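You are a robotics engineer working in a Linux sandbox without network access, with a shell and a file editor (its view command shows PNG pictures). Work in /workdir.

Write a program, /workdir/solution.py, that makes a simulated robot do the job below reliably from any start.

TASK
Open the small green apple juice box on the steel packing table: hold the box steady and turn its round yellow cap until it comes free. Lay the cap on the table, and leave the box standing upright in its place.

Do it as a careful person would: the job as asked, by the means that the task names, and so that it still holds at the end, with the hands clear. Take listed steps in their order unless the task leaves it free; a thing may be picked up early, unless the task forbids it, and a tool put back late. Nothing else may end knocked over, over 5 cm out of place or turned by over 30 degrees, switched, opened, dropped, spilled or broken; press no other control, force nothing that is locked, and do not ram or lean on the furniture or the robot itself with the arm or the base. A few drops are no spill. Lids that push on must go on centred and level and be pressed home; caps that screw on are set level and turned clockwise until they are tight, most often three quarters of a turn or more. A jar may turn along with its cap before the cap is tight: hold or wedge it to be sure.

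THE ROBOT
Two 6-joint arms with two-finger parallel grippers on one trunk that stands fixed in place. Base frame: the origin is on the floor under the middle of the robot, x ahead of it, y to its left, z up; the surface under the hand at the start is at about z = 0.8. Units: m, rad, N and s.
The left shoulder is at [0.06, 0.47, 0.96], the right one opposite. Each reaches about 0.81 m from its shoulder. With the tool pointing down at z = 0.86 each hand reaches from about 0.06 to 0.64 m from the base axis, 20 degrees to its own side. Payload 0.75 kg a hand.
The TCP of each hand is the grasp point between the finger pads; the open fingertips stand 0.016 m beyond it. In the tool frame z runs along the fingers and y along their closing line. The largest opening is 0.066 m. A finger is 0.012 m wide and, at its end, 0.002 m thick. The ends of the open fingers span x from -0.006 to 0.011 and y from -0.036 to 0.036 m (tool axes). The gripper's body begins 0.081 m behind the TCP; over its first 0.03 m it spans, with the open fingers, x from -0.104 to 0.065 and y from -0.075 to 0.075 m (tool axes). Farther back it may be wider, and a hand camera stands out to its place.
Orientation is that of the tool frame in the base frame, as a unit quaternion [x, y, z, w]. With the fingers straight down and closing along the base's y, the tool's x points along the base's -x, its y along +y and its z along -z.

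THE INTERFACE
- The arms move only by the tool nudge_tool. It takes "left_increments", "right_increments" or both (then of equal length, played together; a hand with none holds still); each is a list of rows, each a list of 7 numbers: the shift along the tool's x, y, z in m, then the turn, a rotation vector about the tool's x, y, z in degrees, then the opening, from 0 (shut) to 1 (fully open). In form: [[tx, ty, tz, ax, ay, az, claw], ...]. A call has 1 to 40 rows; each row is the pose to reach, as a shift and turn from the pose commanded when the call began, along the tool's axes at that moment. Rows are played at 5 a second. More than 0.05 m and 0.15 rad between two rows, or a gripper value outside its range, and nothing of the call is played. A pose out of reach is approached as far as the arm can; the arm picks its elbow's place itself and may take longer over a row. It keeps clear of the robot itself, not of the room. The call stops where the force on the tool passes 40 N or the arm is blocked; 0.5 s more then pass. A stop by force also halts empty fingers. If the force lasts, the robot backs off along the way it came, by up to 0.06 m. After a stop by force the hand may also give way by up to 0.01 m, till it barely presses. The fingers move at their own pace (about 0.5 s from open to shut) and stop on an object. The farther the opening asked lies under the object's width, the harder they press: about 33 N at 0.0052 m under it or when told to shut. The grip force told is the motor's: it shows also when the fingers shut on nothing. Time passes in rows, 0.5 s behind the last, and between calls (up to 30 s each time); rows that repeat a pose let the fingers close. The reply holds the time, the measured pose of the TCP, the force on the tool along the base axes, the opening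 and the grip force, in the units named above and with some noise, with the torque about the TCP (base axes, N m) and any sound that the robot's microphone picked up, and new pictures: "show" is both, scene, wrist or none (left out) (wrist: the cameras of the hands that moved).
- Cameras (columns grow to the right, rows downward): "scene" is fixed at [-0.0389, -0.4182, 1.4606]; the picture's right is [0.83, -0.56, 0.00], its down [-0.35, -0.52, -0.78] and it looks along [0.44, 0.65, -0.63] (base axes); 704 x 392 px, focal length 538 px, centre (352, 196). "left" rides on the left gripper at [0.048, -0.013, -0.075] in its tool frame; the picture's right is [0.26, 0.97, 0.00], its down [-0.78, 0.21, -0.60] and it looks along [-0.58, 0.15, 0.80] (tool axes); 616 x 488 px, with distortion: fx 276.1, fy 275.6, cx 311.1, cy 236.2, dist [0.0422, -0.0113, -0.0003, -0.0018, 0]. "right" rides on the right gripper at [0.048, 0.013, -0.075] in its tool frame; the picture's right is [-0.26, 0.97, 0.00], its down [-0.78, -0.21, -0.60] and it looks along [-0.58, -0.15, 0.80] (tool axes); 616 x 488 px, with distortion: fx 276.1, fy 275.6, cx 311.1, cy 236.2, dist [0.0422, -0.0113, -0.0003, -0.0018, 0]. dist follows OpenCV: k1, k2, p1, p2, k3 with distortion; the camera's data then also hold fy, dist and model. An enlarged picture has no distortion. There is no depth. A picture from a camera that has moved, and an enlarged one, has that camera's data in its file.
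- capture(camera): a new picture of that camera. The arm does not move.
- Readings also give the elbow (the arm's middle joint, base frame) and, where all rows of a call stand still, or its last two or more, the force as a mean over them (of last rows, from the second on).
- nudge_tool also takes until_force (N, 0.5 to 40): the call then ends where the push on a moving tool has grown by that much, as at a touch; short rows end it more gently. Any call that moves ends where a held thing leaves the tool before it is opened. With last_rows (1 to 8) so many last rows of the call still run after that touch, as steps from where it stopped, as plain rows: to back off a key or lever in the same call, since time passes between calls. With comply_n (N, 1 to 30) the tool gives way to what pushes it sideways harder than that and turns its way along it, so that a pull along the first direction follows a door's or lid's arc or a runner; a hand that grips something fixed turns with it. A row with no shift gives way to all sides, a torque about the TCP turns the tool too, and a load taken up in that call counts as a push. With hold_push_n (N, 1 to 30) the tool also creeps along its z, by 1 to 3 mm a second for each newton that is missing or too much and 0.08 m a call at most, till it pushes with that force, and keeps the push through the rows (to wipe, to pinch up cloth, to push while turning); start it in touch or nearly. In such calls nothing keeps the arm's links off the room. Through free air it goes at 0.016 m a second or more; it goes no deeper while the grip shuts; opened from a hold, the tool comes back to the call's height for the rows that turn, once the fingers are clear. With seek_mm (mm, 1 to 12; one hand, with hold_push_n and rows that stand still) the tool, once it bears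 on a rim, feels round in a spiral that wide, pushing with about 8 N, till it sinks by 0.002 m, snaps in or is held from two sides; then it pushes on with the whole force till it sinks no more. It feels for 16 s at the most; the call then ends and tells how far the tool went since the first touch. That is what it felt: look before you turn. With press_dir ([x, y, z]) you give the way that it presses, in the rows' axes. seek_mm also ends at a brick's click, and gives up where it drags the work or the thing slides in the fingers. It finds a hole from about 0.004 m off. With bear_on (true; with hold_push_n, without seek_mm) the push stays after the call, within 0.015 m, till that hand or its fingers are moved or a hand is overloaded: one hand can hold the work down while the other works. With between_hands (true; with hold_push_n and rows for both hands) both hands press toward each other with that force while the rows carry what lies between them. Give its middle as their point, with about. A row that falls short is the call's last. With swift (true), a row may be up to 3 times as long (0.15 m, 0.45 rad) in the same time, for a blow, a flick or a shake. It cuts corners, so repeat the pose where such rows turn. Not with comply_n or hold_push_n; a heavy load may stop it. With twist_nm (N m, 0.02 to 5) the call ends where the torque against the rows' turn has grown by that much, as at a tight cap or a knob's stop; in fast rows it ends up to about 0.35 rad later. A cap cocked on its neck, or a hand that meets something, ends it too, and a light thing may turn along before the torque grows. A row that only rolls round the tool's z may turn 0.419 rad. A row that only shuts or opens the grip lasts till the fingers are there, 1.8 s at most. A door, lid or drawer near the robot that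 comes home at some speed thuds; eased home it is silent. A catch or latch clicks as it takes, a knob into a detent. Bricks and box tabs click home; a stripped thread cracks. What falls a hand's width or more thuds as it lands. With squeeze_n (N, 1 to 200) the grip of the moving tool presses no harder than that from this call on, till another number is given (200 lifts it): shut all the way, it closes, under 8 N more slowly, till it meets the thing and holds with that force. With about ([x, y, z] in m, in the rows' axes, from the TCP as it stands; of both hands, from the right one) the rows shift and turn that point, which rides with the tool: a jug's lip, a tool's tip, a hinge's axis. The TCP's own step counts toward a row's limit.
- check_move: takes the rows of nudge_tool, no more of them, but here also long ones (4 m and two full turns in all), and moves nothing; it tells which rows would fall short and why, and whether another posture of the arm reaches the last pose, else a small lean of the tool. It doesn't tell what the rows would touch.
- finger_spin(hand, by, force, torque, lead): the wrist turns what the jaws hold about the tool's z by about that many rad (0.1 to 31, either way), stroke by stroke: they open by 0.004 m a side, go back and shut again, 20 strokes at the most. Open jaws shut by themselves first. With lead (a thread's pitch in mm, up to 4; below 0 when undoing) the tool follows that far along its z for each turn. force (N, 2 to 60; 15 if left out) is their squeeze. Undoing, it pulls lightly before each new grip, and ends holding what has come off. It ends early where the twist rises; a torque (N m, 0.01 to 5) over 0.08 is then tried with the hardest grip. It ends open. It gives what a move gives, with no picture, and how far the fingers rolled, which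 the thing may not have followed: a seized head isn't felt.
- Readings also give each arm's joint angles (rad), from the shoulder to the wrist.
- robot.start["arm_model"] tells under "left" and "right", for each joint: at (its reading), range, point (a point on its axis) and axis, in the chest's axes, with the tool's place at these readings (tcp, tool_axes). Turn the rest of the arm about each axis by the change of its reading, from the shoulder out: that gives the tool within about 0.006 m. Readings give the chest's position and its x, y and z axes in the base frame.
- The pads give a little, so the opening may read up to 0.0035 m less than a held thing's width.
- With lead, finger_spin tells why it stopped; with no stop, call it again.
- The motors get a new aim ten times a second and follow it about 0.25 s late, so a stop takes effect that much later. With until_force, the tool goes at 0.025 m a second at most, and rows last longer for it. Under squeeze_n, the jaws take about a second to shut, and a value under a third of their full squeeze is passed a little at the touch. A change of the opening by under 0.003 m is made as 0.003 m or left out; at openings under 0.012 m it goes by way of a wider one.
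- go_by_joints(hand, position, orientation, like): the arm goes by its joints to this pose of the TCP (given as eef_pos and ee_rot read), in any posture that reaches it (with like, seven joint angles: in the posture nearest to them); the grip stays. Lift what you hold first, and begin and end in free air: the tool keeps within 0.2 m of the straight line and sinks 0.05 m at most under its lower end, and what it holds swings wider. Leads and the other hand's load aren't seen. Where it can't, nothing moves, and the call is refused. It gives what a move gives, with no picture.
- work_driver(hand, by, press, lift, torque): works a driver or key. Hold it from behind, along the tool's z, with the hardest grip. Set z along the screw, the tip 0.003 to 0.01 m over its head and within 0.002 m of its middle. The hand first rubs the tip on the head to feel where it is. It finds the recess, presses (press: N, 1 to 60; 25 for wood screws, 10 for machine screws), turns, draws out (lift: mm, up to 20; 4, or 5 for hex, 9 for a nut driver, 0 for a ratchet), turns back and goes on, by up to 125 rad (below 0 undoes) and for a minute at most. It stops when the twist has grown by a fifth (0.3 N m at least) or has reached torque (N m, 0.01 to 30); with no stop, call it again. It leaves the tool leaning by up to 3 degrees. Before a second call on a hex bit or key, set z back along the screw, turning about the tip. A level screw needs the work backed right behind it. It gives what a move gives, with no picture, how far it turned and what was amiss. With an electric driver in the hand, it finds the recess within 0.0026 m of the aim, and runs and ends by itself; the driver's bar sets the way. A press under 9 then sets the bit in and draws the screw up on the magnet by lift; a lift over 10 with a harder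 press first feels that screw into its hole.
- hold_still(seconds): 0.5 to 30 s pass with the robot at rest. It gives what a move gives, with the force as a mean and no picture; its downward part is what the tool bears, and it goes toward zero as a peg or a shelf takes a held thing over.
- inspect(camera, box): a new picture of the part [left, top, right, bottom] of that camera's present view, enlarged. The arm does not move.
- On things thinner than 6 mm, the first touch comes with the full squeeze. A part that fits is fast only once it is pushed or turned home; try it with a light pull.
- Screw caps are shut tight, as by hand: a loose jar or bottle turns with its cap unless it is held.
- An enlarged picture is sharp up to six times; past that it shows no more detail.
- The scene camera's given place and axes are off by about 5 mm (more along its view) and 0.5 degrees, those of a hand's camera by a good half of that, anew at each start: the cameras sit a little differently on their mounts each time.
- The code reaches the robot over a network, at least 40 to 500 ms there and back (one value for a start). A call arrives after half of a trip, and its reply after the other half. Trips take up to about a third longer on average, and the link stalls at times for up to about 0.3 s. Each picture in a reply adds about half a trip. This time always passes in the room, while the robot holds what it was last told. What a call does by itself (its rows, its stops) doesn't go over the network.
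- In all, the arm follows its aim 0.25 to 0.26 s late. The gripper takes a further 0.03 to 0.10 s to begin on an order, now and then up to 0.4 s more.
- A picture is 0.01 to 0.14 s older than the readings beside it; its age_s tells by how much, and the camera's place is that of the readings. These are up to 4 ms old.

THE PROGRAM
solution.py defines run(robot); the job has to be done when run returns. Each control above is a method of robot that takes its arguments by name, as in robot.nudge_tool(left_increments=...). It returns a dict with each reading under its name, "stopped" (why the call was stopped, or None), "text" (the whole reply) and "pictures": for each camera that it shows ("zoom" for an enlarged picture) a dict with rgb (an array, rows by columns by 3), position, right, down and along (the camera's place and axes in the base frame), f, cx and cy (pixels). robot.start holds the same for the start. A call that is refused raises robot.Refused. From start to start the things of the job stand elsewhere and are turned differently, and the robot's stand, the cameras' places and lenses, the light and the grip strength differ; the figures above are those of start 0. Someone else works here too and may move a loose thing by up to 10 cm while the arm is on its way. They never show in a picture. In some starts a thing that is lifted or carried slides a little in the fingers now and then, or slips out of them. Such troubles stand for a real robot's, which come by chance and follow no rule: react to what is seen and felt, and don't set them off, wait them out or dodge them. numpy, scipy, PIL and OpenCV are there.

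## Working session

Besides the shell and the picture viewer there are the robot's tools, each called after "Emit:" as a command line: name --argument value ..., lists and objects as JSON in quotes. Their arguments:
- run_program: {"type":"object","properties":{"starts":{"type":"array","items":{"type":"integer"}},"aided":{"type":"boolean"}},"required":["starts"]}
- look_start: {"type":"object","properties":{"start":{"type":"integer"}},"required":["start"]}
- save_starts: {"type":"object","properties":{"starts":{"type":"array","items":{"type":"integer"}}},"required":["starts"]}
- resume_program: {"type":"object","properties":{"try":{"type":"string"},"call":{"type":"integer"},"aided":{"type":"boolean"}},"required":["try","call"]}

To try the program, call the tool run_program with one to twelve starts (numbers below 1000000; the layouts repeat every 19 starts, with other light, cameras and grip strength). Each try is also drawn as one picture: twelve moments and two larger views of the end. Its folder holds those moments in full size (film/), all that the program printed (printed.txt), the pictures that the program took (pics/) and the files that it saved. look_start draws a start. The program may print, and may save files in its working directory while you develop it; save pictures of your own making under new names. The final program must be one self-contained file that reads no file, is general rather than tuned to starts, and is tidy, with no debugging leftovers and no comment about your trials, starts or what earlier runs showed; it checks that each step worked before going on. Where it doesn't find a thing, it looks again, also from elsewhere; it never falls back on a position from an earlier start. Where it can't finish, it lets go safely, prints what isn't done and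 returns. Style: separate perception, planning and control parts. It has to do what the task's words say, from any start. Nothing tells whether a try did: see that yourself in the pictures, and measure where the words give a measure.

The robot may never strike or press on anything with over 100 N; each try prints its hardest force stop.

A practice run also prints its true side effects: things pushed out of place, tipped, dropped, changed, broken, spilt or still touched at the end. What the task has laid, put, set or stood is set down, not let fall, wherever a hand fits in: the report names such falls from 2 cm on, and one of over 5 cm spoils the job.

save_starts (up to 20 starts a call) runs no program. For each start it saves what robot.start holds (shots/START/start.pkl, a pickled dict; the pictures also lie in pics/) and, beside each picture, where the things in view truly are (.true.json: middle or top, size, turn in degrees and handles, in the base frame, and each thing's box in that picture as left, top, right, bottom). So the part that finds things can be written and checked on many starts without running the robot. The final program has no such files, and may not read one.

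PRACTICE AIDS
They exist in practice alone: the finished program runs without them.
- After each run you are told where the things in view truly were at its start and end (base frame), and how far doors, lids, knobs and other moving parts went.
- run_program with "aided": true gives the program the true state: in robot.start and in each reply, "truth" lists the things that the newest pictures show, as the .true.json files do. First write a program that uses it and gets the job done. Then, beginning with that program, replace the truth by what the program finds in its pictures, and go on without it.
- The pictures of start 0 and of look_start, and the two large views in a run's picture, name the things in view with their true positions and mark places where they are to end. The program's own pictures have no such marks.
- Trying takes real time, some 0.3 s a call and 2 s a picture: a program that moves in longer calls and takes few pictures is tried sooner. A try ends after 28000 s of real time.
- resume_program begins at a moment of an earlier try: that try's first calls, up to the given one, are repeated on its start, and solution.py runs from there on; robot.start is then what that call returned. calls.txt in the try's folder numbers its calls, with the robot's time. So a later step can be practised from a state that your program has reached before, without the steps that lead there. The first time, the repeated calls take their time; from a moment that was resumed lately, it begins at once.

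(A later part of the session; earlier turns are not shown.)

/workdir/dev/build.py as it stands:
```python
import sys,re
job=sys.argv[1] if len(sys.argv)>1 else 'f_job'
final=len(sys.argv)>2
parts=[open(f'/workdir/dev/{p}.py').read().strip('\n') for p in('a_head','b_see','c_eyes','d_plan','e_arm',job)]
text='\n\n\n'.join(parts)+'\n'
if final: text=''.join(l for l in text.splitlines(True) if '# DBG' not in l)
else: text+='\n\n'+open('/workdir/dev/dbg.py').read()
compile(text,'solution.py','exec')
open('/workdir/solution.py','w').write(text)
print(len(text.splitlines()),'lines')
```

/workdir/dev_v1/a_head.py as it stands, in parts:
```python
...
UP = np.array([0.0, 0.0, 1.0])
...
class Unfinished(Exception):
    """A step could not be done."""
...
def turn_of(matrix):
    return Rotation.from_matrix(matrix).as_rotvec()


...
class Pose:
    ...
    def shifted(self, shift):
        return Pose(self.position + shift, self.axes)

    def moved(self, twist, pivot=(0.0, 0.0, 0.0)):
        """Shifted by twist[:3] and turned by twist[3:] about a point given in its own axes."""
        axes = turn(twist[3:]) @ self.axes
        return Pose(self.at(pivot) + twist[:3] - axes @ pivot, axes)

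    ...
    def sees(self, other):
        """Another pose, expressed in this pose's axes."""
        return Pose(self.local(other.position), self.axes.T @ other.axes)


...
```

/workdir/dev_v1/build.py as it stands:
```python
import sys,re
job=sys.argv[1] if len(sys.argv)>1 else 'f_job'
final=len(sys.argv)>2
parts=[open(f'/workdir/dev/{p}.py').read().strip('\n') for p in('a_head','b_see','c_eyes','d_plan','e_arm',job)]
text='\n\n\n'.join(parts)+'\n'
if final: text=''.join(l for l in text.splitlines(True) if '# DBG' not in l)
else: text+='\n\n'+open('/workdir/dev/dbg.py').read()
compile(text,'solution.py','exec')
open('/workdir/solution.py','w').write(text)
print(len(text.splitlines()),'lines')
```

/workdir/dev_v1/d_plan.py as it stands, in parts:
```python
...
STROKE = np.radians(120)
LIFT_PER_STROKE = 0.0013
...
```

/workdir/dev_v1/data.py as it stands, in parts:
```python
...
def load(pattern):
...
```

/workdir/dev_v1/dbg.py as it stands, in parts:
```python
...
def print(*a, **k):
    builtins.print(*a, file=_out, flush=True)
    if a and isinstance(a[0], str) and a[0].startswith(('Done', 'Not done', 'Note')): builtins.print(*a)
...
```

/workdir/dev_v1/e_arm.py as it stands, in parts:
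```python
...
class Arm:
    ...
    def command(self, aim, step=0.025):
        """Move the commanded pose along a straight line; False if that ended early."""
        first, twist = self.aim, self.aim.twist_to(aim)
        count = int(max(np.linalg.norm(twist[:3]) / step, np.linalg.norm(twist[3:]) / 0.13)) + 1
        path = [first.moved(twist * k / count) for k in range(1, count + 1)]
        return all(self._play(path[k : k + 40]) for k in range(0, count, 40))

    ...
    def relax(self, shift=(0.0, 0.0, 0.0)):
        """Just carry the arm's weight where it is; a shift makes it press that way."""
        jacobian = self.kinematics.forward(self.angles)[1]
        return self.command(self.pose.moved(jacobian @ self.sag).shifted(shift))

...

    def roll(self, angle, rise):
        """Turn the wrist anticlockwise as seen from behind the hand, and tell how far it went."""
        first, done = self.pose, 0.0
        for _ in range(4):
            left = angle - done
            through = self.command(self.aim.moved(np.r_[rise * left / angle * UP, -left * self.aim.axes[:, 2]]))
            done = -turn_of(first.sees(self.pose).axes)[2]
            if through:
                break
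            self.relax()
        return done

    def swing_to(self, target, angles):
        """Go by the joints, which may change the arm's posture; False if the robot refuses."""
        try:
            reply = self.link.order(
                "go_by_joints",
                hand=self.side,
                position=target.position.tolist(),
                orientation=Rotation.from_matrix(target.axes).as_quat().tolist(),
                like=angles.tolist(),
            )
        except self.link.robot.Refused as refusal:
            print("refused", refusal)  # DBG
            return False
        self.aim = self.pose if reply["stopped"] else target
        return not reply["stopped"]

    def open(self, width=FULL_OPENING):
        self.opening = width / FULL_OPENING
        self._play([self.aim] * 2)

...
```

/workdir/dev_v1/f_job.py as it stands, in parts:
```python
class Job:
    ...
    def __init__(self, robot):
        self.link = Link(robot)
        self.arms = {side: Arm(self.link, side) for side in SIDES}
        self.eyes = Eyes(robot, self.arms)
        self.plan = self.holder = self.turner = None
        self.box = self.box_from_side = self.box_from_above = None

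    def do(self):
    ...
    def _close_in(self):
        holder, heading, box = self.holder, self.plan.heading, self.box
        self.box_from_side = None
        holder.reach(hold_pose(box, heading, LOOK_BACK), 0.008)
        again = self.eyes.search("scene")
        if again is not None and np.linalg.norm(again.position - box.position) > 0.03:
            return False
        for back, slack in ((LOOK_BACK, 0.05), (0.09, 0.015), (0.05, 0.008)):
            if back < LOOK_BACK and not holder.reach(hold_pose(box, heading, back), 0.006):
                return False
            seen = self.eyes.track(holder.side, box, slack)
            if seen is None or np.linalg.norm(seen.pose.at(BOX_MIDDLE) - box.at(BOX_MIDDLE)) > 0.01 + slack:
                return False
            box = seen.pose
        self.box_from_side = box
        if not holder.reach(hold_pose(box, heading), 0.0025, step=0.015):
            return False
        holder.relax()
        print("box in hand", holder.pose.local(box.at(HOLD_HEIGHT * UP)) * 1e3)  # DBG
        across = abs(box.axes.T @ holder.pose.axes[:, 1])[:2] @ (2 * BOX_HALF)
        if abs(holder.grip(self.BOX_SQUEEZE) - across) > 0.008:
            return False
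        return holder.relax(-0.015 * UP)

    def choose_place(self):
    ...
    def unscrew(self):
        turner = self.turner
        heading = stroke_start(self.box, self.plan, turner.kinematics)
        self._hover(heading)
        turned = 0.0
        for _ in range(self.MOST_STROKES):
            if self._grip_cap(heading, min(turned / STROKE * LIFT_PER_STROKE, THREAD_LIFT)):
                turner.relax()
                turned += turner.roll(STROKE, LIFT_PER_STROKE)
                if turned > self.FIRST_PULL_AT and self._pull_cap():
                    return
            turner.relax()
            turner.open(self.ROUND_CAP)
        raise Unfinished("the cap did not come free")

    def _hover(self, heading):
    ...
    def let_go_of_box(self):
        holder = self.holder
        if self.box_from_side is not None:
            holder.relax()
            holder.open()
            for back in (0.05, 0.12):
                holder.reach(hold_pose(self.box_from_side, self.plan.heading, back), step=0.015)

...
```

```bash
cd /workdir; grep -E "TRUTH|#(1[0-9]|4[4-9]|6[0-6]|7[5-9]|9[6-9]) " runs/010_start17/debug.txt | cut -c1-150 | awk 'NR<75' | grep -v -E "0\.[3][0-9]+, 0\.2"; cat dev/t_servo.py
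```

```text
      TRUTH juice box [0.432, 0.06, 0.859] yaw -106.0 tilt 0 lid [0.432, 0.06, 0.916] yaw -106.0 tilt 0
   #10 t10.8 nudge r n2  p[426.8  -1.3 881.1] F[-9.2 -8.4  6.7] M[-0.36, 0.01, -0.07] w66.1 g0 q6 0.54 
   #12 t12.9 nudge r n4  p[444.7  48.9 871.8] F[ -9.2 -11.3   7.3] M[-0.07, -0.07, 0.12] w66.1 g0 q6 0.53 
   #13 t13.8 nudge r n1  p[443.9  49.3 873.2] F[2.1 4.1 2.5] M[-0.28, 0.1, -0.28] w66.1 g0 q6 0.54 
   #14 t14.7 nudge r n1  p[443.9  49.2 873.4] F[1.2 0.5 0.5] M[-0.4, 0.04, -0.08] w66.1 g0 q6 0.54 
   #15 t17.2 nudge r n3 {'squeeze_n': 16} p[443.   50.2 873.9] F[0.1 1.4 0.1] M[-0.33, 0.11, -0.2] w36.7 g15 q6 0.54 
      TRUTH juice box [0.433, 0.06, 0.859] yaw -106.0 tilt 0 lid [0.433, 0.06, 0.916] yaw -106.0 tilt 0
   #16 t18.1 nudge r n1  p[443.9  51.4 873.3] F[-10.4 -10.9  11.8] M[-0.46, 0.15, -0.02] w36.7 g16 q6 0.52 
      TRUTH juice box [0.433, 0.061, 0.859] yaw -105.0 tilt 0 lid [0.433, 0.061, 0.916] yaw -105.0 tilt 0
      TRUTH juice box [0.434, 0.061, 0.859] yaw -105.0 tilt 0 lid [0.433, 0.061, 0.916] yaw -105.0 tilt 0
   #18 t20.8 nudge l n7  p[ 378.2  107.7 1028.5] F[-15.1  15.1  -6.2] M[0.4, 0.22, 0.05] w45.9 g0 q6 0.00 
      TRUTH juice box [0.434, 0.062, 0.859] yaw -105.0 tilt 0 lid [0.434, 0.062, 0.916] yaw -105.0 tilt 0
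      TRUTH juice box [0.434, 0.062, 0.859] yaw -105.0 tilt 0 lid [0.434, 0.063, 0.916] yaw -105.0 tilt 0
      TRUTH juice box [0.434, 0.063, 0.859] yaw -105.0 tilt 0 lid [0.434, 0.063, 0.916] yaw -105.0 tilt 0
   #44 t45.5 nudge l n3 {'squeeze_n': 35} p[436.7  65.  925. ] F[ 19.3 -20.    8.5] M[0.42, 0.37, 0.03] w26.0 g33 q6 -2.04 
   #45 t46.4 nudge l n1  p[436.5  65.1 925.2] F[-12.   13.  -10.8] M[-0.41, -0.45, -0.03] w26.0 g33 q6 -2.04 
   #46 t48.2 nudge l n17  p[435.9  65.3 926.6] F[-4.8  5.2  0.4] M[-0.18, -0.11, 0.08] w26.0 g33 q6 -1.57 stopped in row 6 (left hand): the force on t
      TRUTH juice box [0.433, 0.064, 0.86] yaw -104.0 tilt 0 lid [0.433, 0.064, 0.917] yaw -79.0 tilt 1
   #47 t49.2 nudge l n1  p[435.3  65.4 927.4] F[-20.   22.8 -16.3] M[-0.33, -0.41, 0.11] w26.0 g33 q6 -1.57 
      TRUTH juice box [0.432, 0.065, 0.861] yaw -104.0 tilt 1 lid [0.432, 0.064, 0.918] yaw -79.0 tilt 1
   #48 t52.5 nudge l n13  p[436.8  65.4 930.6] F[ 7.  -5.3 -2.3] M[-0.08, -0.27, -0.07] w26.0 g33 q6 0.04 
      TRUTH juice box [0.432, 0.065, 0.863] yaw -105.0 tilt 2 lid [0.433, 0.064, 0.921] yaw 14.0 tilt 2
   #49 t53.4 nudge l n1  p[436.6  65.7 931.4] F[-21.   23.6 -17.3] M[-0.45, -0.46, 0.06] w26.0 g33 q6 0.04 
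      TRUTH juice box [0.432, 0.065, 0.864] yaw -105.0 tilt 2 lid [0.433, 0.064, 0.922] yaw 14.0 tilt 2
      TRUTH juice box [0.432, 0.065, 0.863] yaw -104.0 tilt 1 lid [0.432, 0.064, 0.921] yaw 14.0 tilt 1
      TRUTH juice box [0.432, 0.065, 0.862] yaw -105.0 tilt 1 lid [0.433, 0.064, 0.92] yaw 14.0 tilt 1
      TRUTH juice box [0.432, 0.065, 0.861] yaw -105.0 tilt 1 lid [0.433, 0.064, 0.92] yaw 14.0 tilt 1
      TRUTH juice box [0.432, 0.064, 0.861] yaw -105.0 tilt 1 lid [0.433, 0.064, 0.919] yaw 14.0 tilt 1
      TRUTH juice box [0.432, 0.064, 0.86] yaw -105.0 tilt 1 lid [0.433, 0.064, 0.919] yaw 14.0 tilt 1
   #60 t67.1 nudge l n3 {'squeeze_n': 35} p[436.5  64.3 932.9] F[ 4.5 -5.6 -0.7] M[-0.05, 0.22, 0.0] w26.0 g33 q6 -2.04 
      TRUTH juice box [0.433, 0.064, 0.86] yaw -105.0 tilt 2 lid [0.433, 0.062, 0.918] yaw 13.0 tilt 2
   #61 t68.0 nudge l n1  p[436.6  64.1 932.9] F[-1.9  1.  -7.9] M[-0.31, -0.33, 0.06] w26.0 g33 q6 -2.04 
   #62 t72.1 nudge l n17  p[438.5  66.3 939.9] F[-16.   18.8  -9.4] M[-0.38, -0.32, 0.01] w26.0 g33 q6 -0.19 stopped in row 17 (left hand): the force 
      TRUTH juice box [0.433, 0.065, 0.866] yaw -105.0 tilt 2 lid [0.435, 0.064, 0.925] yaw 119.0 tilt 2
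   #63 t73.0 nudge l n1  p[438.3  66.4 940.3] F[-14.4  16.  -15.6] M[-0.27, -0.47, 0.08] w26.0 g33 q6 -0.20 
      TRUTH juice box [0.432, 0.065, 0.866] yaw -105.0 tilt 2 lid [0.435, 0.065, 0.925] yaw 119.0 tilt 2
   #64 t74.1 nudge l n2  p[438.1  66.9 941.4] F[-16.7  19.  -14.2] M[-0.2, -0.29, -0.08] w26.0 g33 q6 0.03 
      TRUTH juice box [0.432, 0.065, 0.867] yaw -105.0 tilt 2 lid [0.435, 0.065, 0.927] yaw 132.0 tilt 2
   #65 t75.0 nudge l n1  p[437.9  66.8 942.1] F[-18.9  20.2 -17.4] M[-0.37, -0.38, 0.09] w26.0 g33 q6 0.03 
      TRUTH juice box [0.432, 0.066, 0.868] yaw -105.0 tilt 2 lid [0.434, 0.065, 0.927] yaw 132.0 tilt 2
      TRUTH juice box [0.432, 0.065, 0.867] yaw -105.0 tilt 2 lid [0.435, 0.065, 0.926] yaw 132.0 tilt 2
      TRUTH juice box [0.432, 0.065, 0.866] yaw -105.0 tilt 2 lid [0.435, 0.065, 0.925] yaw 132.0 tilt 2
      TRUTH juice box [0.432, 0.065, 0.865] yaw -105.0 tilt 2 lid [0.435, 0.065, 0.925] yaw 132.0 tilt 2
   #75 t87.3 nudge l n3 {'squeeze_n': 35} p[438.6  66.5 939.1] F[ 13.  -14.6   2.2] M[0.28, 0.23, 0.0] w26.0 g33 q6 -2.05 
      TRUTH juice box [0.433, 0.065, 0.865] yaw -105.0 tilt 2 lid [0.435, 0.064, 0.924] yaw 131.0 tilt 2
   #76 t88.3 nudge l n1  p[438.   67.2 941.7] F[ -9.6  11.5 -10.6] M[-0.2, -0.16, 0.02] w26.0 g32 q6 -2.05 
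      TRUTH juice box [0.432, 0.066, 0.868] yaw -105.0 tilt 2 lid [0.434, 0.065, 0.927] yaw 131.0 tilt 2
   #77 t92.5 nudge l n17  p[439.8  66.3 947.1] F[ 0.3  0.1 -3.4] M[-0.09, -0.18, -0.02] w26.0 g33 q6 0.04 
      TRUTH juice box [0.434, 0.064, 0.868] yaw -105.0 tilt 2 lid [0.437, 0.064, 0.933] yaw -109.0 tilt 2
   #78 t94.2 nudge l n5  p[439.9  66.2 969.7] F[-10.6  11.6  -9.1] M[-0.3, -0.3, 0.02] w26.0 g32 q6 0.05 
      TRUTH juice box [0.434, 0.064, 0.868] yaw -105.0 tilt 2 lid [0.437, 0.064, 0.955] yaw -109.0 tilt 2
   #79 t95.3 nudge l n1  p[439.8  65.7 981. ] F[-8.2  8.7 -9.1] M[-0.24, -0.33, 0.07] w26.0 g33 q6 0.04 
      TRUTH juice box [0.434, 0.064, 0.868] yaw -105.0 tilt 2 lid [0.437, 0.064, 0.967] yaw -110.0 tilt 2
      TRUTH juice box [0.434, 0.064, 0.867] yaw -105.0 tilt 2 lid [0.437, 0.064, 0.968] yaw -110.0 tilt 2
   #97 t113.8 nudge r n1  p[442.2  56.3 881.7] F[-1.2 -2.4 -5.1] M[-0.43, 0.0, -0.04] w36.7 g16 q6 0.55 
   #98 t115.1 nudge r n2  p[442.1  56.9 883. ] F[-1.1 -1.7 -5.5] M[-0.17, -0.02, -0.02] w65.5 g0 q6 0.55 
   #99 t116.6 nudge r n4  p[432.3   5.4 895.9] F[ 10.7  10.2 -10. ] M[0.36, -0.01, 0.05] w65.5 g0 q6 0.57 
import sys,pickle
exec(open('dev/a_head.py').read()+open('dev/b_see.py').read()+open('dev/d_plan.py').read())
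np.set_printoptions(precision=0,suppress=True,linewidth=200,formatter={'float':lambda x:'%5.0f'%x})
def series(run):
    L=pickle.load(open(f'runs/{run}/log.pkl','rb')); st=L[0][2]
    K={h:Kinematics(st,h) for h in SIDES}
    P=lambda rep,h:Pose(np.array(rep[h+'_eef_pos']),Rotation.from_quat(rep[h+'_ee_rot']).as_matrix())
    aim={h:P(st,h) for h in SIDES}; out={h:[] for h in SIDES}
    for k,(name,kw,rep) in enumerate(L):
        if name=='go_by_joints': h=kw['hand']; aim[h]=Pose(np.array(kw['position']),Rotation.from_quat(kw['orientation']).as_matrix())
        elif name=='nudge_tool':
            h='left' if 'left_increments' in kw else 'right'; r=np.array(kw[h+'_increments'][-1])
            aim[h]=aim[h].carries(Pose(r[:3],turn(np.radians(r[3:6]))))
            if rep['stopped'] or 'out of reach' in rep['text']: aim[h]=P(rep,h)
        else: continue
        q=np.array(rep[h+'_joint angles']); m=P(rep,h)
        def ik(p):
            x=q.copy()
            for _ in range(5):
                t,J=K[h].forward(x); x=x+np.linalg.pinv(J,rcond=1e-3)@t.twist_to(p)
            return x[[0,1,3,4,5,6]]
        out[h].append((k,ik(aim[h]),ik(m),rep))
    return out
if __name__=='__main__':
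    S=series(sys.argv[1])[sys.argv[2]]
    for (k0,a0,m0,_),(k,a,m,rep) in zip(S,S[1:]):
        if int(sys.argv[3])<=k<=int(sys.argv[4]): print('%3d'%k,'dA',(a-a0)[:5]*1e3,'dM',(m-m0)[:5]*1e3,'lag',(a-m)[:5]*1e3,'z %.1f'%(rep[sys.argv[2]+'_eef_pos'][2]*1e3),'F',np.array(rep[sys.argv[2]+'_wrist_force']))
```

```bash
cd /workdir; cat > dev/t_sum.py <<'E'
import sys,pickle,glob,re,numpy as np
for d in sorted(glob.glob('runs/%s_*'%sys.argv[1]),key=lambda x:int(x.split('start')[1])):
    try: L=pickle.load(open(d+'/log.pkl','rb'))
    except Exception as e: print(d,e); continue
    B=[];C=[]
    for n,k,r in L:
        t=[x for x in r.get('truth',[]) if x['name']=='juice box' and x['centre'][0]<.8]
        if t: B.append(t[0]['centre']+[t[0].get('yaw',0),t[0].get('tilt',0)])
    txt=open(d+'/debug.txt').read()
    F=max(np.linalg.norm(r[s+'_wrist_force']) for n,k,r in L if 'left_eef_pos' in r for s in('left','right'))
    line='%s calls %d Fmax %.0f stops %d'%(d[5:],len(L),F,txt.count('stopped in'))
    if B:
        B=np.array(B,float); line+=' box max shift %.0f lift %.0f tilt %.0f yaw %.0f'%(1e3*np.linalg.norm(B[:,:2]-B[0,:2],axis=1).max(),1e3*(B[:,2]-B[0,2]).max(),B[:,4].max(),abs((B[:,3]-B[0,3]+180)%360-180).max())
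    line+=' grips %d pulls %s'%(txt.count('cap in hand'),[[round(float(v)) for v in m] for m in re.findall(r'pull (\S+) (\S+)',txt)])
    line+=' minmatch %.2f'%min(float(m) for m in re.findall(r'match (\d\.\d+)',txt))
    print(line,'|',txt.strip().split('\n')[-1][:40])
E
python3 dev/t_sum.py 010
```

```text
010_start2 calls 71 Fmax 34 stops 0 box max shift 6 lift 1 tilt 6 yaw 1 grips 3 pulls [[13, 0]] minmatch 0.91 | Done: the box stands open in its place a
010_start3 calls 73 Fmax 30 stops 0 box max shift 9 lift 1 tilt 2 yaw 1 grips 3 pulls [[17, 0]] minmatch 0.88 | Done: the box stands open in its place a
010_start4 calls 74 Fmax 21 stops 0 box max shift 6 lift 1 tilt 2 yaw 1 grips 3 pulls [[16, 0]] minmatch 0.91 | Done: the box stands open in its place a
010_start5 calls 73 Fmax 21 stops 0 box max shift 4 lift 0 tilt 1 yaw 2 grips 3 pulls [[14, 0]] minmatch 0.84 | Done: the box stands open in its place a
010_start7 calls 73 Fmax 21 stops 0 box max shift 4 lift 0 tilt 1 yaw 4 grips 3 pulls [[14, 0]] minmatch 0.89 | Done: the box stands open in its place a
010_start8 calls 72 Fmax 19 stops 0 box max shift 6 lift 1 tilt 3 yaw 2 grips 3 pulls [[10, 0]] minmatch 0.85 | Done: the box stands open in its place a
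010_start11 calls 81 Fmax 26 stops 0 box max shift 4 lift 0 tilt 1 yaw 2 grips 3 pulls [[13, 0]] minmatch 0.83 | Done: the box stands open in its place a
010_start14 calls 74 Fmax 26 stops 0 box max shift 3 lift 0 tilt 1 yaw 4 grips 3 pulls [[13, 0]] minmatch 0.81 | Done: the box stands open in its place a
010_start15 calls 81 Fmax 32 stops 0 box max shift 9 lift 1 tilt 4 yaw 3 grips 3 pulls [[12, 0]] minmatch 0.88 | Done: the box stands open in its place a
010_start16 calls 70 Fmax 21 stops 0 box max shift 4 lift 0 tilt 2 yaw 1 grips 3 pulls [[16, 0]] minmatch 0.75 | Done: the box stands open in its place a
010_start17 calls 102 Fmax 37 stops 2 box max shift 9 lift 9 tilt 3 yaw 2 grips 3 pulls [[23, 0]] minmatch 0.88 | Done: the box stands open in its place a
010_start18 calls 75 Fmax 35 stops 0 box max shift 5 lift 0 tilt 1 yaw 0 grips 3 pulls [[16, 0]] minmatch 0.87 | Done: the box stands open in its place a
```

```bash
cd /workdir; OMP_NUM_THREADS=1 python3 dev/t_servo.py 010_start17 left 18 79; OMP_NUM_THREADS=1 python3 dev/t_servo.py 010_start17 right 5 100
```

```text
 20 dA [    3   173  -196   -36    50] dM [   -3   176  -200   -24    42] lag [    3     7    -4    -8     1] z 1000.0 F [  -18    21    -9]
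 21 dA [    5   234  -325   -38   116] dM [    6   239  -328   -42   119] lag [    2     2    -2    -4    -3] z 968.4 F [  -21    25    -8]
 24 dA [  -30   -63   191    55  -176] dM [  -24   -22   185    44  -170] lag [   -4   -39     4     7    -8] z 925.4 F [   25   -28     4]
 25 dA [   -1     4   -43     1    34] dM [   -2    -1   -18     5    18] lag [   -2   -34   -20     3     8] z 931.1 F [   -0    -1    -9]
 28 dA [    9     2    26   -11   -23] dM [    3    -3     6    -5    -9] lag [    3   -29    -1    -2    -6] z 930.9 F [   12   -13    -0]
 29 dA [   -1     1     9     1    -5] dM [    1    -1     2    -2    -4] lag [    1   -26     6     1    -7] z 931.1 F [   18   -18     4]
 30 dA [   -6     1     4     9    -4] dM [   -2    -1     1     7    -3] lag [   -3   -25     8     3    -7] z 931.2 F [   11   -12     3]
 31 dA [    0     1     2   -10    -2] dM [   -2     2    -9    -4     6] lag [   -1   -26    19    -2   -15] z 932.5 F [  -13    14    -7]
 32 dA [    7     1    -5     1     4] dM [    1    -0    -5    -2     3] lag [    5   -25    19     0   -15] z 933.9 F [  -14    16    -8]
 33 dA [   -4     7   -30     2    16] dM [    1    -1   -10    -2     2] lag [   -0   -17    -2     3    -1] z 937.3 F [  -14    15    -8]
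 34 dA [   -0     0    -0     0    -0] dM [   -1     4   -10     3     5] lag [    0   -21     8     1    -6] z 938.1 F [  -14    14    -8]
 35 dA [    1     1    12     1     2] dM [   -0    -5     9    -1     0] lag [    2   -15    11     3    -5] z 938.1 F [  -10    11    -5]
 36 dA [    1     1    10     6    -8] dM [    0     1     8     7    -4] lag [    3   -16    13     2    -8] z 935.1 F [   14   -13     7]
 39 dA [   -0     0    22   -10   -12] dM [    0    -2    22    -6   -11] lag [    2   -13    14    -2    -9] z 929.9 F [   14   -13     6]
 40 dA [   -1    -0     8     1    -5] dM [    0    -1    21    -2   -14] lag [    1   -12     1     1     1] z 924.3 F [   11   -13     2]
 41 dA [   -1     1   -23     9    17] dM [    0     1   -10     7    14] lag [   -0   -12   -12     3     4] z 926.9 F [   -0    -1    -4]
 42 dA [   -1    -0    -2   -10   -16] dM [    0     4   -17    -4     5] lag [   -2   -16     3    -3   -17] z 929.7 F [  -13    13    -5]
 43 dA [   -1    -0    18     0     4] dM [   -0    -5    25    -1   -16] lag [   -3   -11    -5    -2     3] z 925.0 F [    5    -6     0]
 44 dA [   -0    -0     0     0    -0] dM [   -0     0    -1     1     3] lag [   -3   -12    -4    -2    -0] z 925.0 F [   19   -20     8]
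 45 dA [    3    -7    -3     4     7] dM [    1     1    -2    -1     3] lag [   -0   -19    -5     3     4] z 925.2 F [  -12    13   -11]
 46 dA [    0    17     4    -1     1] dM [   -0    -2    -1     2     5] lag [    0     0     0     0     0] z 926.6 F [   -5     5     0]
 47 dA [    0   -18    -8     2     7] dM [    1     5   -12    -0    13] lag [   -1   -24     4     2    -7] z 927.4 F [  -20    23   -16]
 48 dA [   -0     0    -4     1     5] dM [   -3    -4    -3     3    -1] lag [    2   -19     3     0    -1] z 930.6 F [    7    -5    -2]
 49 dA [   -2     1   -11     2     8] dM [    0     1    -5    -1     6] lag [   -0   -20    -3     3     0] z 931.4 F [  -21    24   -17]
 50 dA [    0     0    -0    -0     0] dM [   -0     2    -5    -0     3] lag [    0   -22     2     3    -3] z 931.8 F [   -2     3    -4]
 51 dA [    1     2   -23    -8    -5] dM [    3    -2   -17    -7   -10] lag [   -1   -18    -3     2     2] z 938.0 F [   17   -18     3]
 52 dA [   -3    -0    29    10    -1] dM [   -1    -2    37    10    -3] lag [   -4   -16   -11     2     4] z 928.4 F [   22   -26     4]
 55 dA [   -0     1   -20   -13    14] dM [   -2    -0    -6    -6     8] lag [   -2   -15   -25    -5    10] z 930.5 F [   -6     6    -8]
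 56 dA [    8     2    -6     1   -15] dM [    2    -0    -9    -5    -8] lag [    3   -12   -21    -0     4] z 933.4 F [    1    -1    -3]
 57 dA [   -0     1    20     9    14] dM [    1    -2     2     5     6] lag [    2   -10    -3     4    11] z 933.8 F [   16   -16     3]
 58 dA [   -1     0     6     0   -15] dM [   -0    -2     3     6    -3] lag [    1    -8    -0    -2    -1] z 933.7 F [   14   -14     4]
 59 dA [   -1     0     3   -10    -4] dM [    0     1     2    -4    -3] lag [    0    -9     1    -7    -3] z 932.9 F [    9   -10     2]
 60 dA [    0     0    -0    -0     0] dM [    1     1    -2    -6     2] lag [   -1   -10     3    -2    -5] z 932.9 F [    4    -6    -1]
 61 dA [    1    -8   -20     1    14] dM [    0    -2     4    -1    -5] lag [   -0   -16   -21    -1    14] z 932.9 F [   -2     1    -8]
 62 dA [   -3    20    -9    -5    16] dM [   -3     4   -31    -6    30] lag [    0     0     0     0     0] z 939.9 F [  -16    19    -9]
 63 dA [    0   -18   -17    -1     9] dM [   -1     0    -2     2     3] lag [    1   -18   -15    -4     7] z 940.3 F [  -14    16   -16]
 64 dA [   -0     0    -1     0     1] dM [    0    -1    -1    -1     4] lag [    1   -17   -15    -2     4] z 941.4 F [  -17    19   -14]
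 65 dA [   -1    -1    -3     1     6] dM [    0     2    -7     1     6] lag [    0   -20   -11    -2     3] z 942.1 F [  -19    20   -17]
 66 dA [    0    -0     0    -0    -0] dM [   -1    -1    -5     0     2] lag [    1   -19    -5    -2     1] z 944.4 F [   19   -20     4]
 67 dA [    5     1    23    15   -23] dM [    5    -3    26     9   -30] lag [    0   -15    -7     4     8] z 938.4 F [   12   -12     0]
 70 dA [  -11    -0     4    -0     1] dM [   -7    -0    -0     1     6] lag [   -4   -15    -3     2     3] z 938.6 F [   -9     9    -8]
 71 dA [   -0    -0     3    -1    -4] dM [   -1     0    -2     0     1] lag [   -3   -15     2     1    -3] z 938.9 F [   -4     4    -5]
 72 dA [    1     0    -1    -1     1] dM [   -0    -1     1     0    -0] lag [   -2   -14    -1     0    -2] z 939.2 F [   11   -12     0]
 73 dA [    1     0     3    -1    -2] dM [   -0     0    -1     0     0] lag [   -1   -14     3    -1    -5] z 939.2 F [   17   -19     4]
 74 dA [    1     0    -1    -1     1] dM [   -0    -0     1     1    -3] lag [    1   -14     1    -3    -1] z 939.0 F [   17   -17     5]
 75 dA [    0    -0     0     0    -0] dM [    0    -0     0     0    -0] lag [    1   -13     0    -3    -1] z 939.1 F [   13   -15     2]
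 76 dA [   -0    -5   -16     1    14] dM [   -0     2   -13     1    16] lag [    1   -20    -3    -2    -3] z 941.7 F [  -10    12   -11]
 77 dA [   -0     1    -7     1     7] dM [   -0    -0   -18    -3     7] lag [    1   -19     8     1    -4] z 947.1 F [    0     0    -3]
 78 dA [    0     3   -87    -0    69] dM [    0     7   -89    -1    72] lag [    0   -23    10     2    -6] z 969.7 F [  -11    12    -9]
 79 dA [   -0     6   -56     0    39] dM [    0     4   -47     2    32] lag [    0   -22     1    -0     0] z 981.0 F [   -8     9    -9]
  8 dA [  108   284  -222   246   -22] dM [   97   249  -213   231   -23] lag [    7     3   -15    15    -7] z 898.3 F [   -8    -8     7]
 10 dA [   64   118  -126   127    -1] dM [   66   124  -126   126    -5] lag [    5    -3   -15    16    -3] z 881.1 F [   -9    -8     7]
 12 dA [   55   152  -225    75    17] dM [   55   155  -229    78    15] lag [    5    -6   -11    12    -1] z 871.8 F [   -9   -11     7]
 13 dA [   -9    -0    15   -13   -29] dM [   -2     2    -2    -7   -12] lag [   -2    -8     6     5   -18] z 873.2 F [    2     4     2]
 14 dA [    4   -13   -12     2     8] dM [   -0     1     0     3    -5] lag [    2   -23    -6     4    -5] z 873.4 F [    1     0     0]
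 15 dA [   -0    -0    -0    -0     0] dM [    3    -1     0     4     1] lag [   -1   -22    -6     1    -6] z 873.9 F [    0     1     0]
 16 dA [    3    37   -10    21   -24] dM [   -0    14    -9    15   -23] lag [    2     1    -6     7    -7] z 873.3 F [  -10   -11    12]
 97 dA [    4   -20    -9     9   -15] dM [    8     2   -10    22   -26] lag [   -2   -22    -5    -6     4] z 881.7 F [   -1    -2    -5]
 98 dA [   -0    -0     0    -0     0] dM [    1    -0    -1     3    -3] lag [   -3   -22    -4    -9     7] z 883.0 F [   -1    -2    -6]
 99 dA [  -66  -187   241  -116    46] dM [  -68  -174   217  -127    37] lag [   -2   -35    20     2    16] z 895.9 F [   11    10   -10]
100 dA [  -99  -244   245  -211    61] dM [ -104  -241   252  -205    46] lag [    4   -37    14    -4    31] z 920.1 F [   12     9   -10]
```

```bash
cd /workdir; python3 - <<'E'
import pickle,numpy as np
L=pickle.load(open('runs/010_start17/log.pkl','rb'))
for k,(n,kw,r) in enumerate(L):
    if 'right_eef_pos' in r and k in (15,16,18,30,44,45,46,47,48,49,50,52,59,60,61,62,63,64,65,66,70,75,76,77,79,83,92,95,97,98,99):
        t=[x for x in r.get('truth',[]) if x['name']=='juice box' and x['centre'][0]<.8]
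        print(k,np.round(np.array(r['right_eef_pos'])*1e3,1),r['right_wrist_force'],r['right_joint angles'][1:6],t[0]['centre'] if t else '', 'L z',r['left_eef_pos'][2])
E
```

```text
15 [443.   50.2 873.9] [0.1, 1.4, 0.1] [0.833, 0.0, 1.571, -0.686, -0.836] [0.433, 0.06, 0.859] L z 1.1217
16 [443.9  51.4 873.3] [-10.4, -10.9, 11.8] [0.848, 0.0, 1.56, -0.668, -0.859] [0.433, 0.061, 0.859] L z 1.1217
18 [444.1  51.9 873.3] [-7.9, -10.0, 10.3] [0.85, 0.0, 1.559, -0.667, -0.859] [0.434, 0.062, 0.859] L z 1.0285
30 [444.2  52.8 873.4] [-4.5, -5.0, 8.0] [0.853, 0.0, 1.553, -0.667, -0.86] [0.434, 0.062, 0.859] L z 0.9312
44 [444.3  53.3 873.3] [-1.7, -2.4, 6.2] [0.855, 0.0, 1.552, -0.665, -0.862] [0.434, 0.063, 0.859] L z 0.925
45 [444.3  53.6 873.2] [-1.5, -2.0, 6.2] [0.855, 0.0, 1.552, -0.665, -0.862] [0.434, 0.063, 0.859] L z 0.9252
46 [443.   54.4 874.2] [-1.7, 0.0, -0.2] [0.855, 0.0, 1.55, -0.663, -0.866] [0.433, 0.064, 0.86] L z 0.9266
47 [442.3  55.1 875.3] [-1.7, -1.6, 2.1] [0.855, 0.0, 1.55, -0.663, -0.869] [0.432, 0.065, 0.861] L z 0.9274
48 [443.   55.1 877.2] [-2.1, -1.6, 1.7] [0.852, 0.0, 1.55, -0.663, -0.871] [0.432, 0.065, 0.863] L z 0.9306
49 [442.4  55.6 878.2] [-2.4, -0.5, 2.2] [0.852, 0.0, 1.548, -0.661, -0.873] [0.432, 0.065, 0.864] L z 0.9314
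50 [442.7  55.5 876.8] [0.1, -0.4, 0.0] [0.852, 0.0, 1.548, -0.667, -0.866] [0.432, 0.065, 0.863] L z 0.9318
52 [442.6  55.1 875.6] [-1.3, -0.6, -0.3] [0.853, 0.0, 1.55, -0.667, -0.866] [0.432, 0.065, 0.861] L z 0.9284
59 [442.7  54.6 874.5] [-1.6, -0.7, 0.0] [0.853, 0.0, 1.55, -0.667, -0.864] [0.432, 0.064, 0.86] L z 0.9329
60 [443.3  54.3 874.5] [-1.1, -1.3, 0.6] [0.853, 0.0, 1.55, -0.667, -0.864] [0.433, 0.064, 0.86] L z 0.9329
61 [443.5  54.2 874.5] [-1.0, -1.3, 1.5] [0.853, 0.0, 1.55, -0.667, -0.864] [0.433, 0.064, 0.86] L z 0.9329
62 [443.3  55.3 879.1] [-1.3, -1.2, 0.2] [0.85, 0.0, 1.548, -0.661, -0.871] [0.433, 0.065, 0.866] L z 0.9399
63 [443.1  55.6 879.6] [-1.5, -1.4, 2.9] [0.85, 0.0, 1.548, -0.661, -0.873] [0.432, 0.065, 0.866] L z 0.9403
64 [443.1  55.6 880.6] [-1.4, -1.0, 0.7] [0.85, 0.0, 1.548, -0.661, -0.876] [0.432, 0.065, 0.867] L z 0.9414
65 [443.1  55.8 881.5] [-1.7, -2.3, 2.5] [0.848, 0.0, 1.548, -0.661, -0.878] [0.432, 0.066, 0.868] L z 0.9421
66 [443.2  55.7 880.3] [-0.3, -0.3, -0.9] [0.848, 0.0, 1.546, -0.663, -0.873] [0.432, 0.065, 0.867] L z 0.9444
70 [443.4  55.3 879.2] [-0.9, 0.1, -0.4] [0.85, 0.0, 1.548, -0.663, -0.871] [0.432, 0.065, 0.866] L z 0.9386
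75 [443.4  55.2 878.7] [-0.6, -0.7, -0.5] [0.85, 0.0, 1.548, -0.663, -0.871] [0.433, 0.065, 0.865] L z 0.9391
76 [442.4  56.3 881.4] [-2.0, -1.3, -0.7] [0.85, 0.0, 1.548, -0.661, -0.878] [0.432, 0.066, 0.868] L z 0.9417
77 [444.9  54.7 881.8] [-0.3, -2.6, 1.2] [0.846, 0.0, 1.548, -0.661, -0.873] [0.434, 0.064, 0.868] L z 0.9471
79 [444.5  54.8 881.4] [0.1, -1.5, 1.2] [0.848, 0.0, 1.548, -0.661, -0.873] [0.434, 0.064, 0.868] L z 0.981
83 [443.9  54.7 880.1] [0.1, 0.3, 0.1] [0.848, 0.0, 1.55, -0.661, -0.871] [0.433, 0.064, 0.866] L z 0.8492
92 [443.5  54.7 878.9] [0.0, -1.0, -0.7] [0.85, 0.0, 1.55, -0.663, -0.871] [0.433, 0.064, 0.865] L z 0.8211
95 [443.6  54.6 878.4] [-0.9, -0.9, 0.5] [0.85, 0.0, 1.55, -0.663, -0.871] [0.433, 0.064, 0.865] L z 0.8896
97 [442.2  56.3 881.7] [-1.2, -2.4, -5.1] [0.85, 0.0, 1.55, -0.648, -0.885] [0.431, 0.066, 0.868] L z 0.8901
98 [442.1  56.9 883. ] [-1.1, -1.7, -5.5] [0.85, 0.0, 1.55, -0.646, -0.887] [0.428, 0.068, 0.859] L z 0.8907
99 [432.3   5.4 895.9] [10.7, 10.2, -10.0] [0.675, 0.0, 1.765, -0.771, -0.85] [0.428, 0.068, 0.859] L z 0.8912
```

```bash
cd /workdir; python3 - <<'E'
p='dev/e_arm.py'; s=open(p).read()
old=s[s.index('    def roll(self'):s.index('    def swing_to')]
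new='''    def roll(self, angle):
        """Turn the wrist anticlockwise as seen from behind the hand, and tell how far it went."""
        first, done = self.pose, 0.0
        for _ in range(4):
            self.relax(-0.002 * UP)
            through = self.command(self.aim.moved(np.r_[0, 0, 0, (done - angle) * self.aim.axes[:, 2]]))
            done = -turn_of(first.sees(self.pose).axes)[2]
            if through:
                break
        return done

'''
s=s.replace(old,new); open(p,'w').write(s)
p='dev/f_job.py'; s=open(p).read()
s=s.replace('''                turner.relax()
                turned += turner.roll(STROKE, LIFT_PER_STROKE)
''','''                turned += turner.roll(STROKE)
''')
s=s.replace('''            turner.open(self.ROUND_CAP)
        raise Unfinished("the cap did not come free")''','''            turner.open(self.ROUND_CAP)
            self._keep_box_down()
        raise Unfinished("the cap did not come free")''')
s=s.replace('''        return holder.relax(-0.015 * UP)
''','''        self.standing_height = holder.height
        return holder.relax(-0.018 * UP)

    def _keep_box_down(self):
        holder = self.holder
        for _ in range(3):
            if holder.height > self.standing_height + 0.0015 and holder.aim.position[2] > holder.height - 0.03:
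                holder.command(holder.aim.shifted(-0.005 * UP))
''')
s=s.replace('''        if self.box_from_side is not None:
            holder.relax()
''','''        if self.box_from_side is not None:
            self._keep_box_down()
            holder.relax(-0.006 * UP)
''')
s=s.replace("self.box = self.box_from_side = self.box_from_above = None","self.box = self.box_from_side = self.box_from_above = None\n        self.standing_height = np.inf")
open(p,'w').write(s)
E
python3 dev/build.py
```

```text
1143 lines
```

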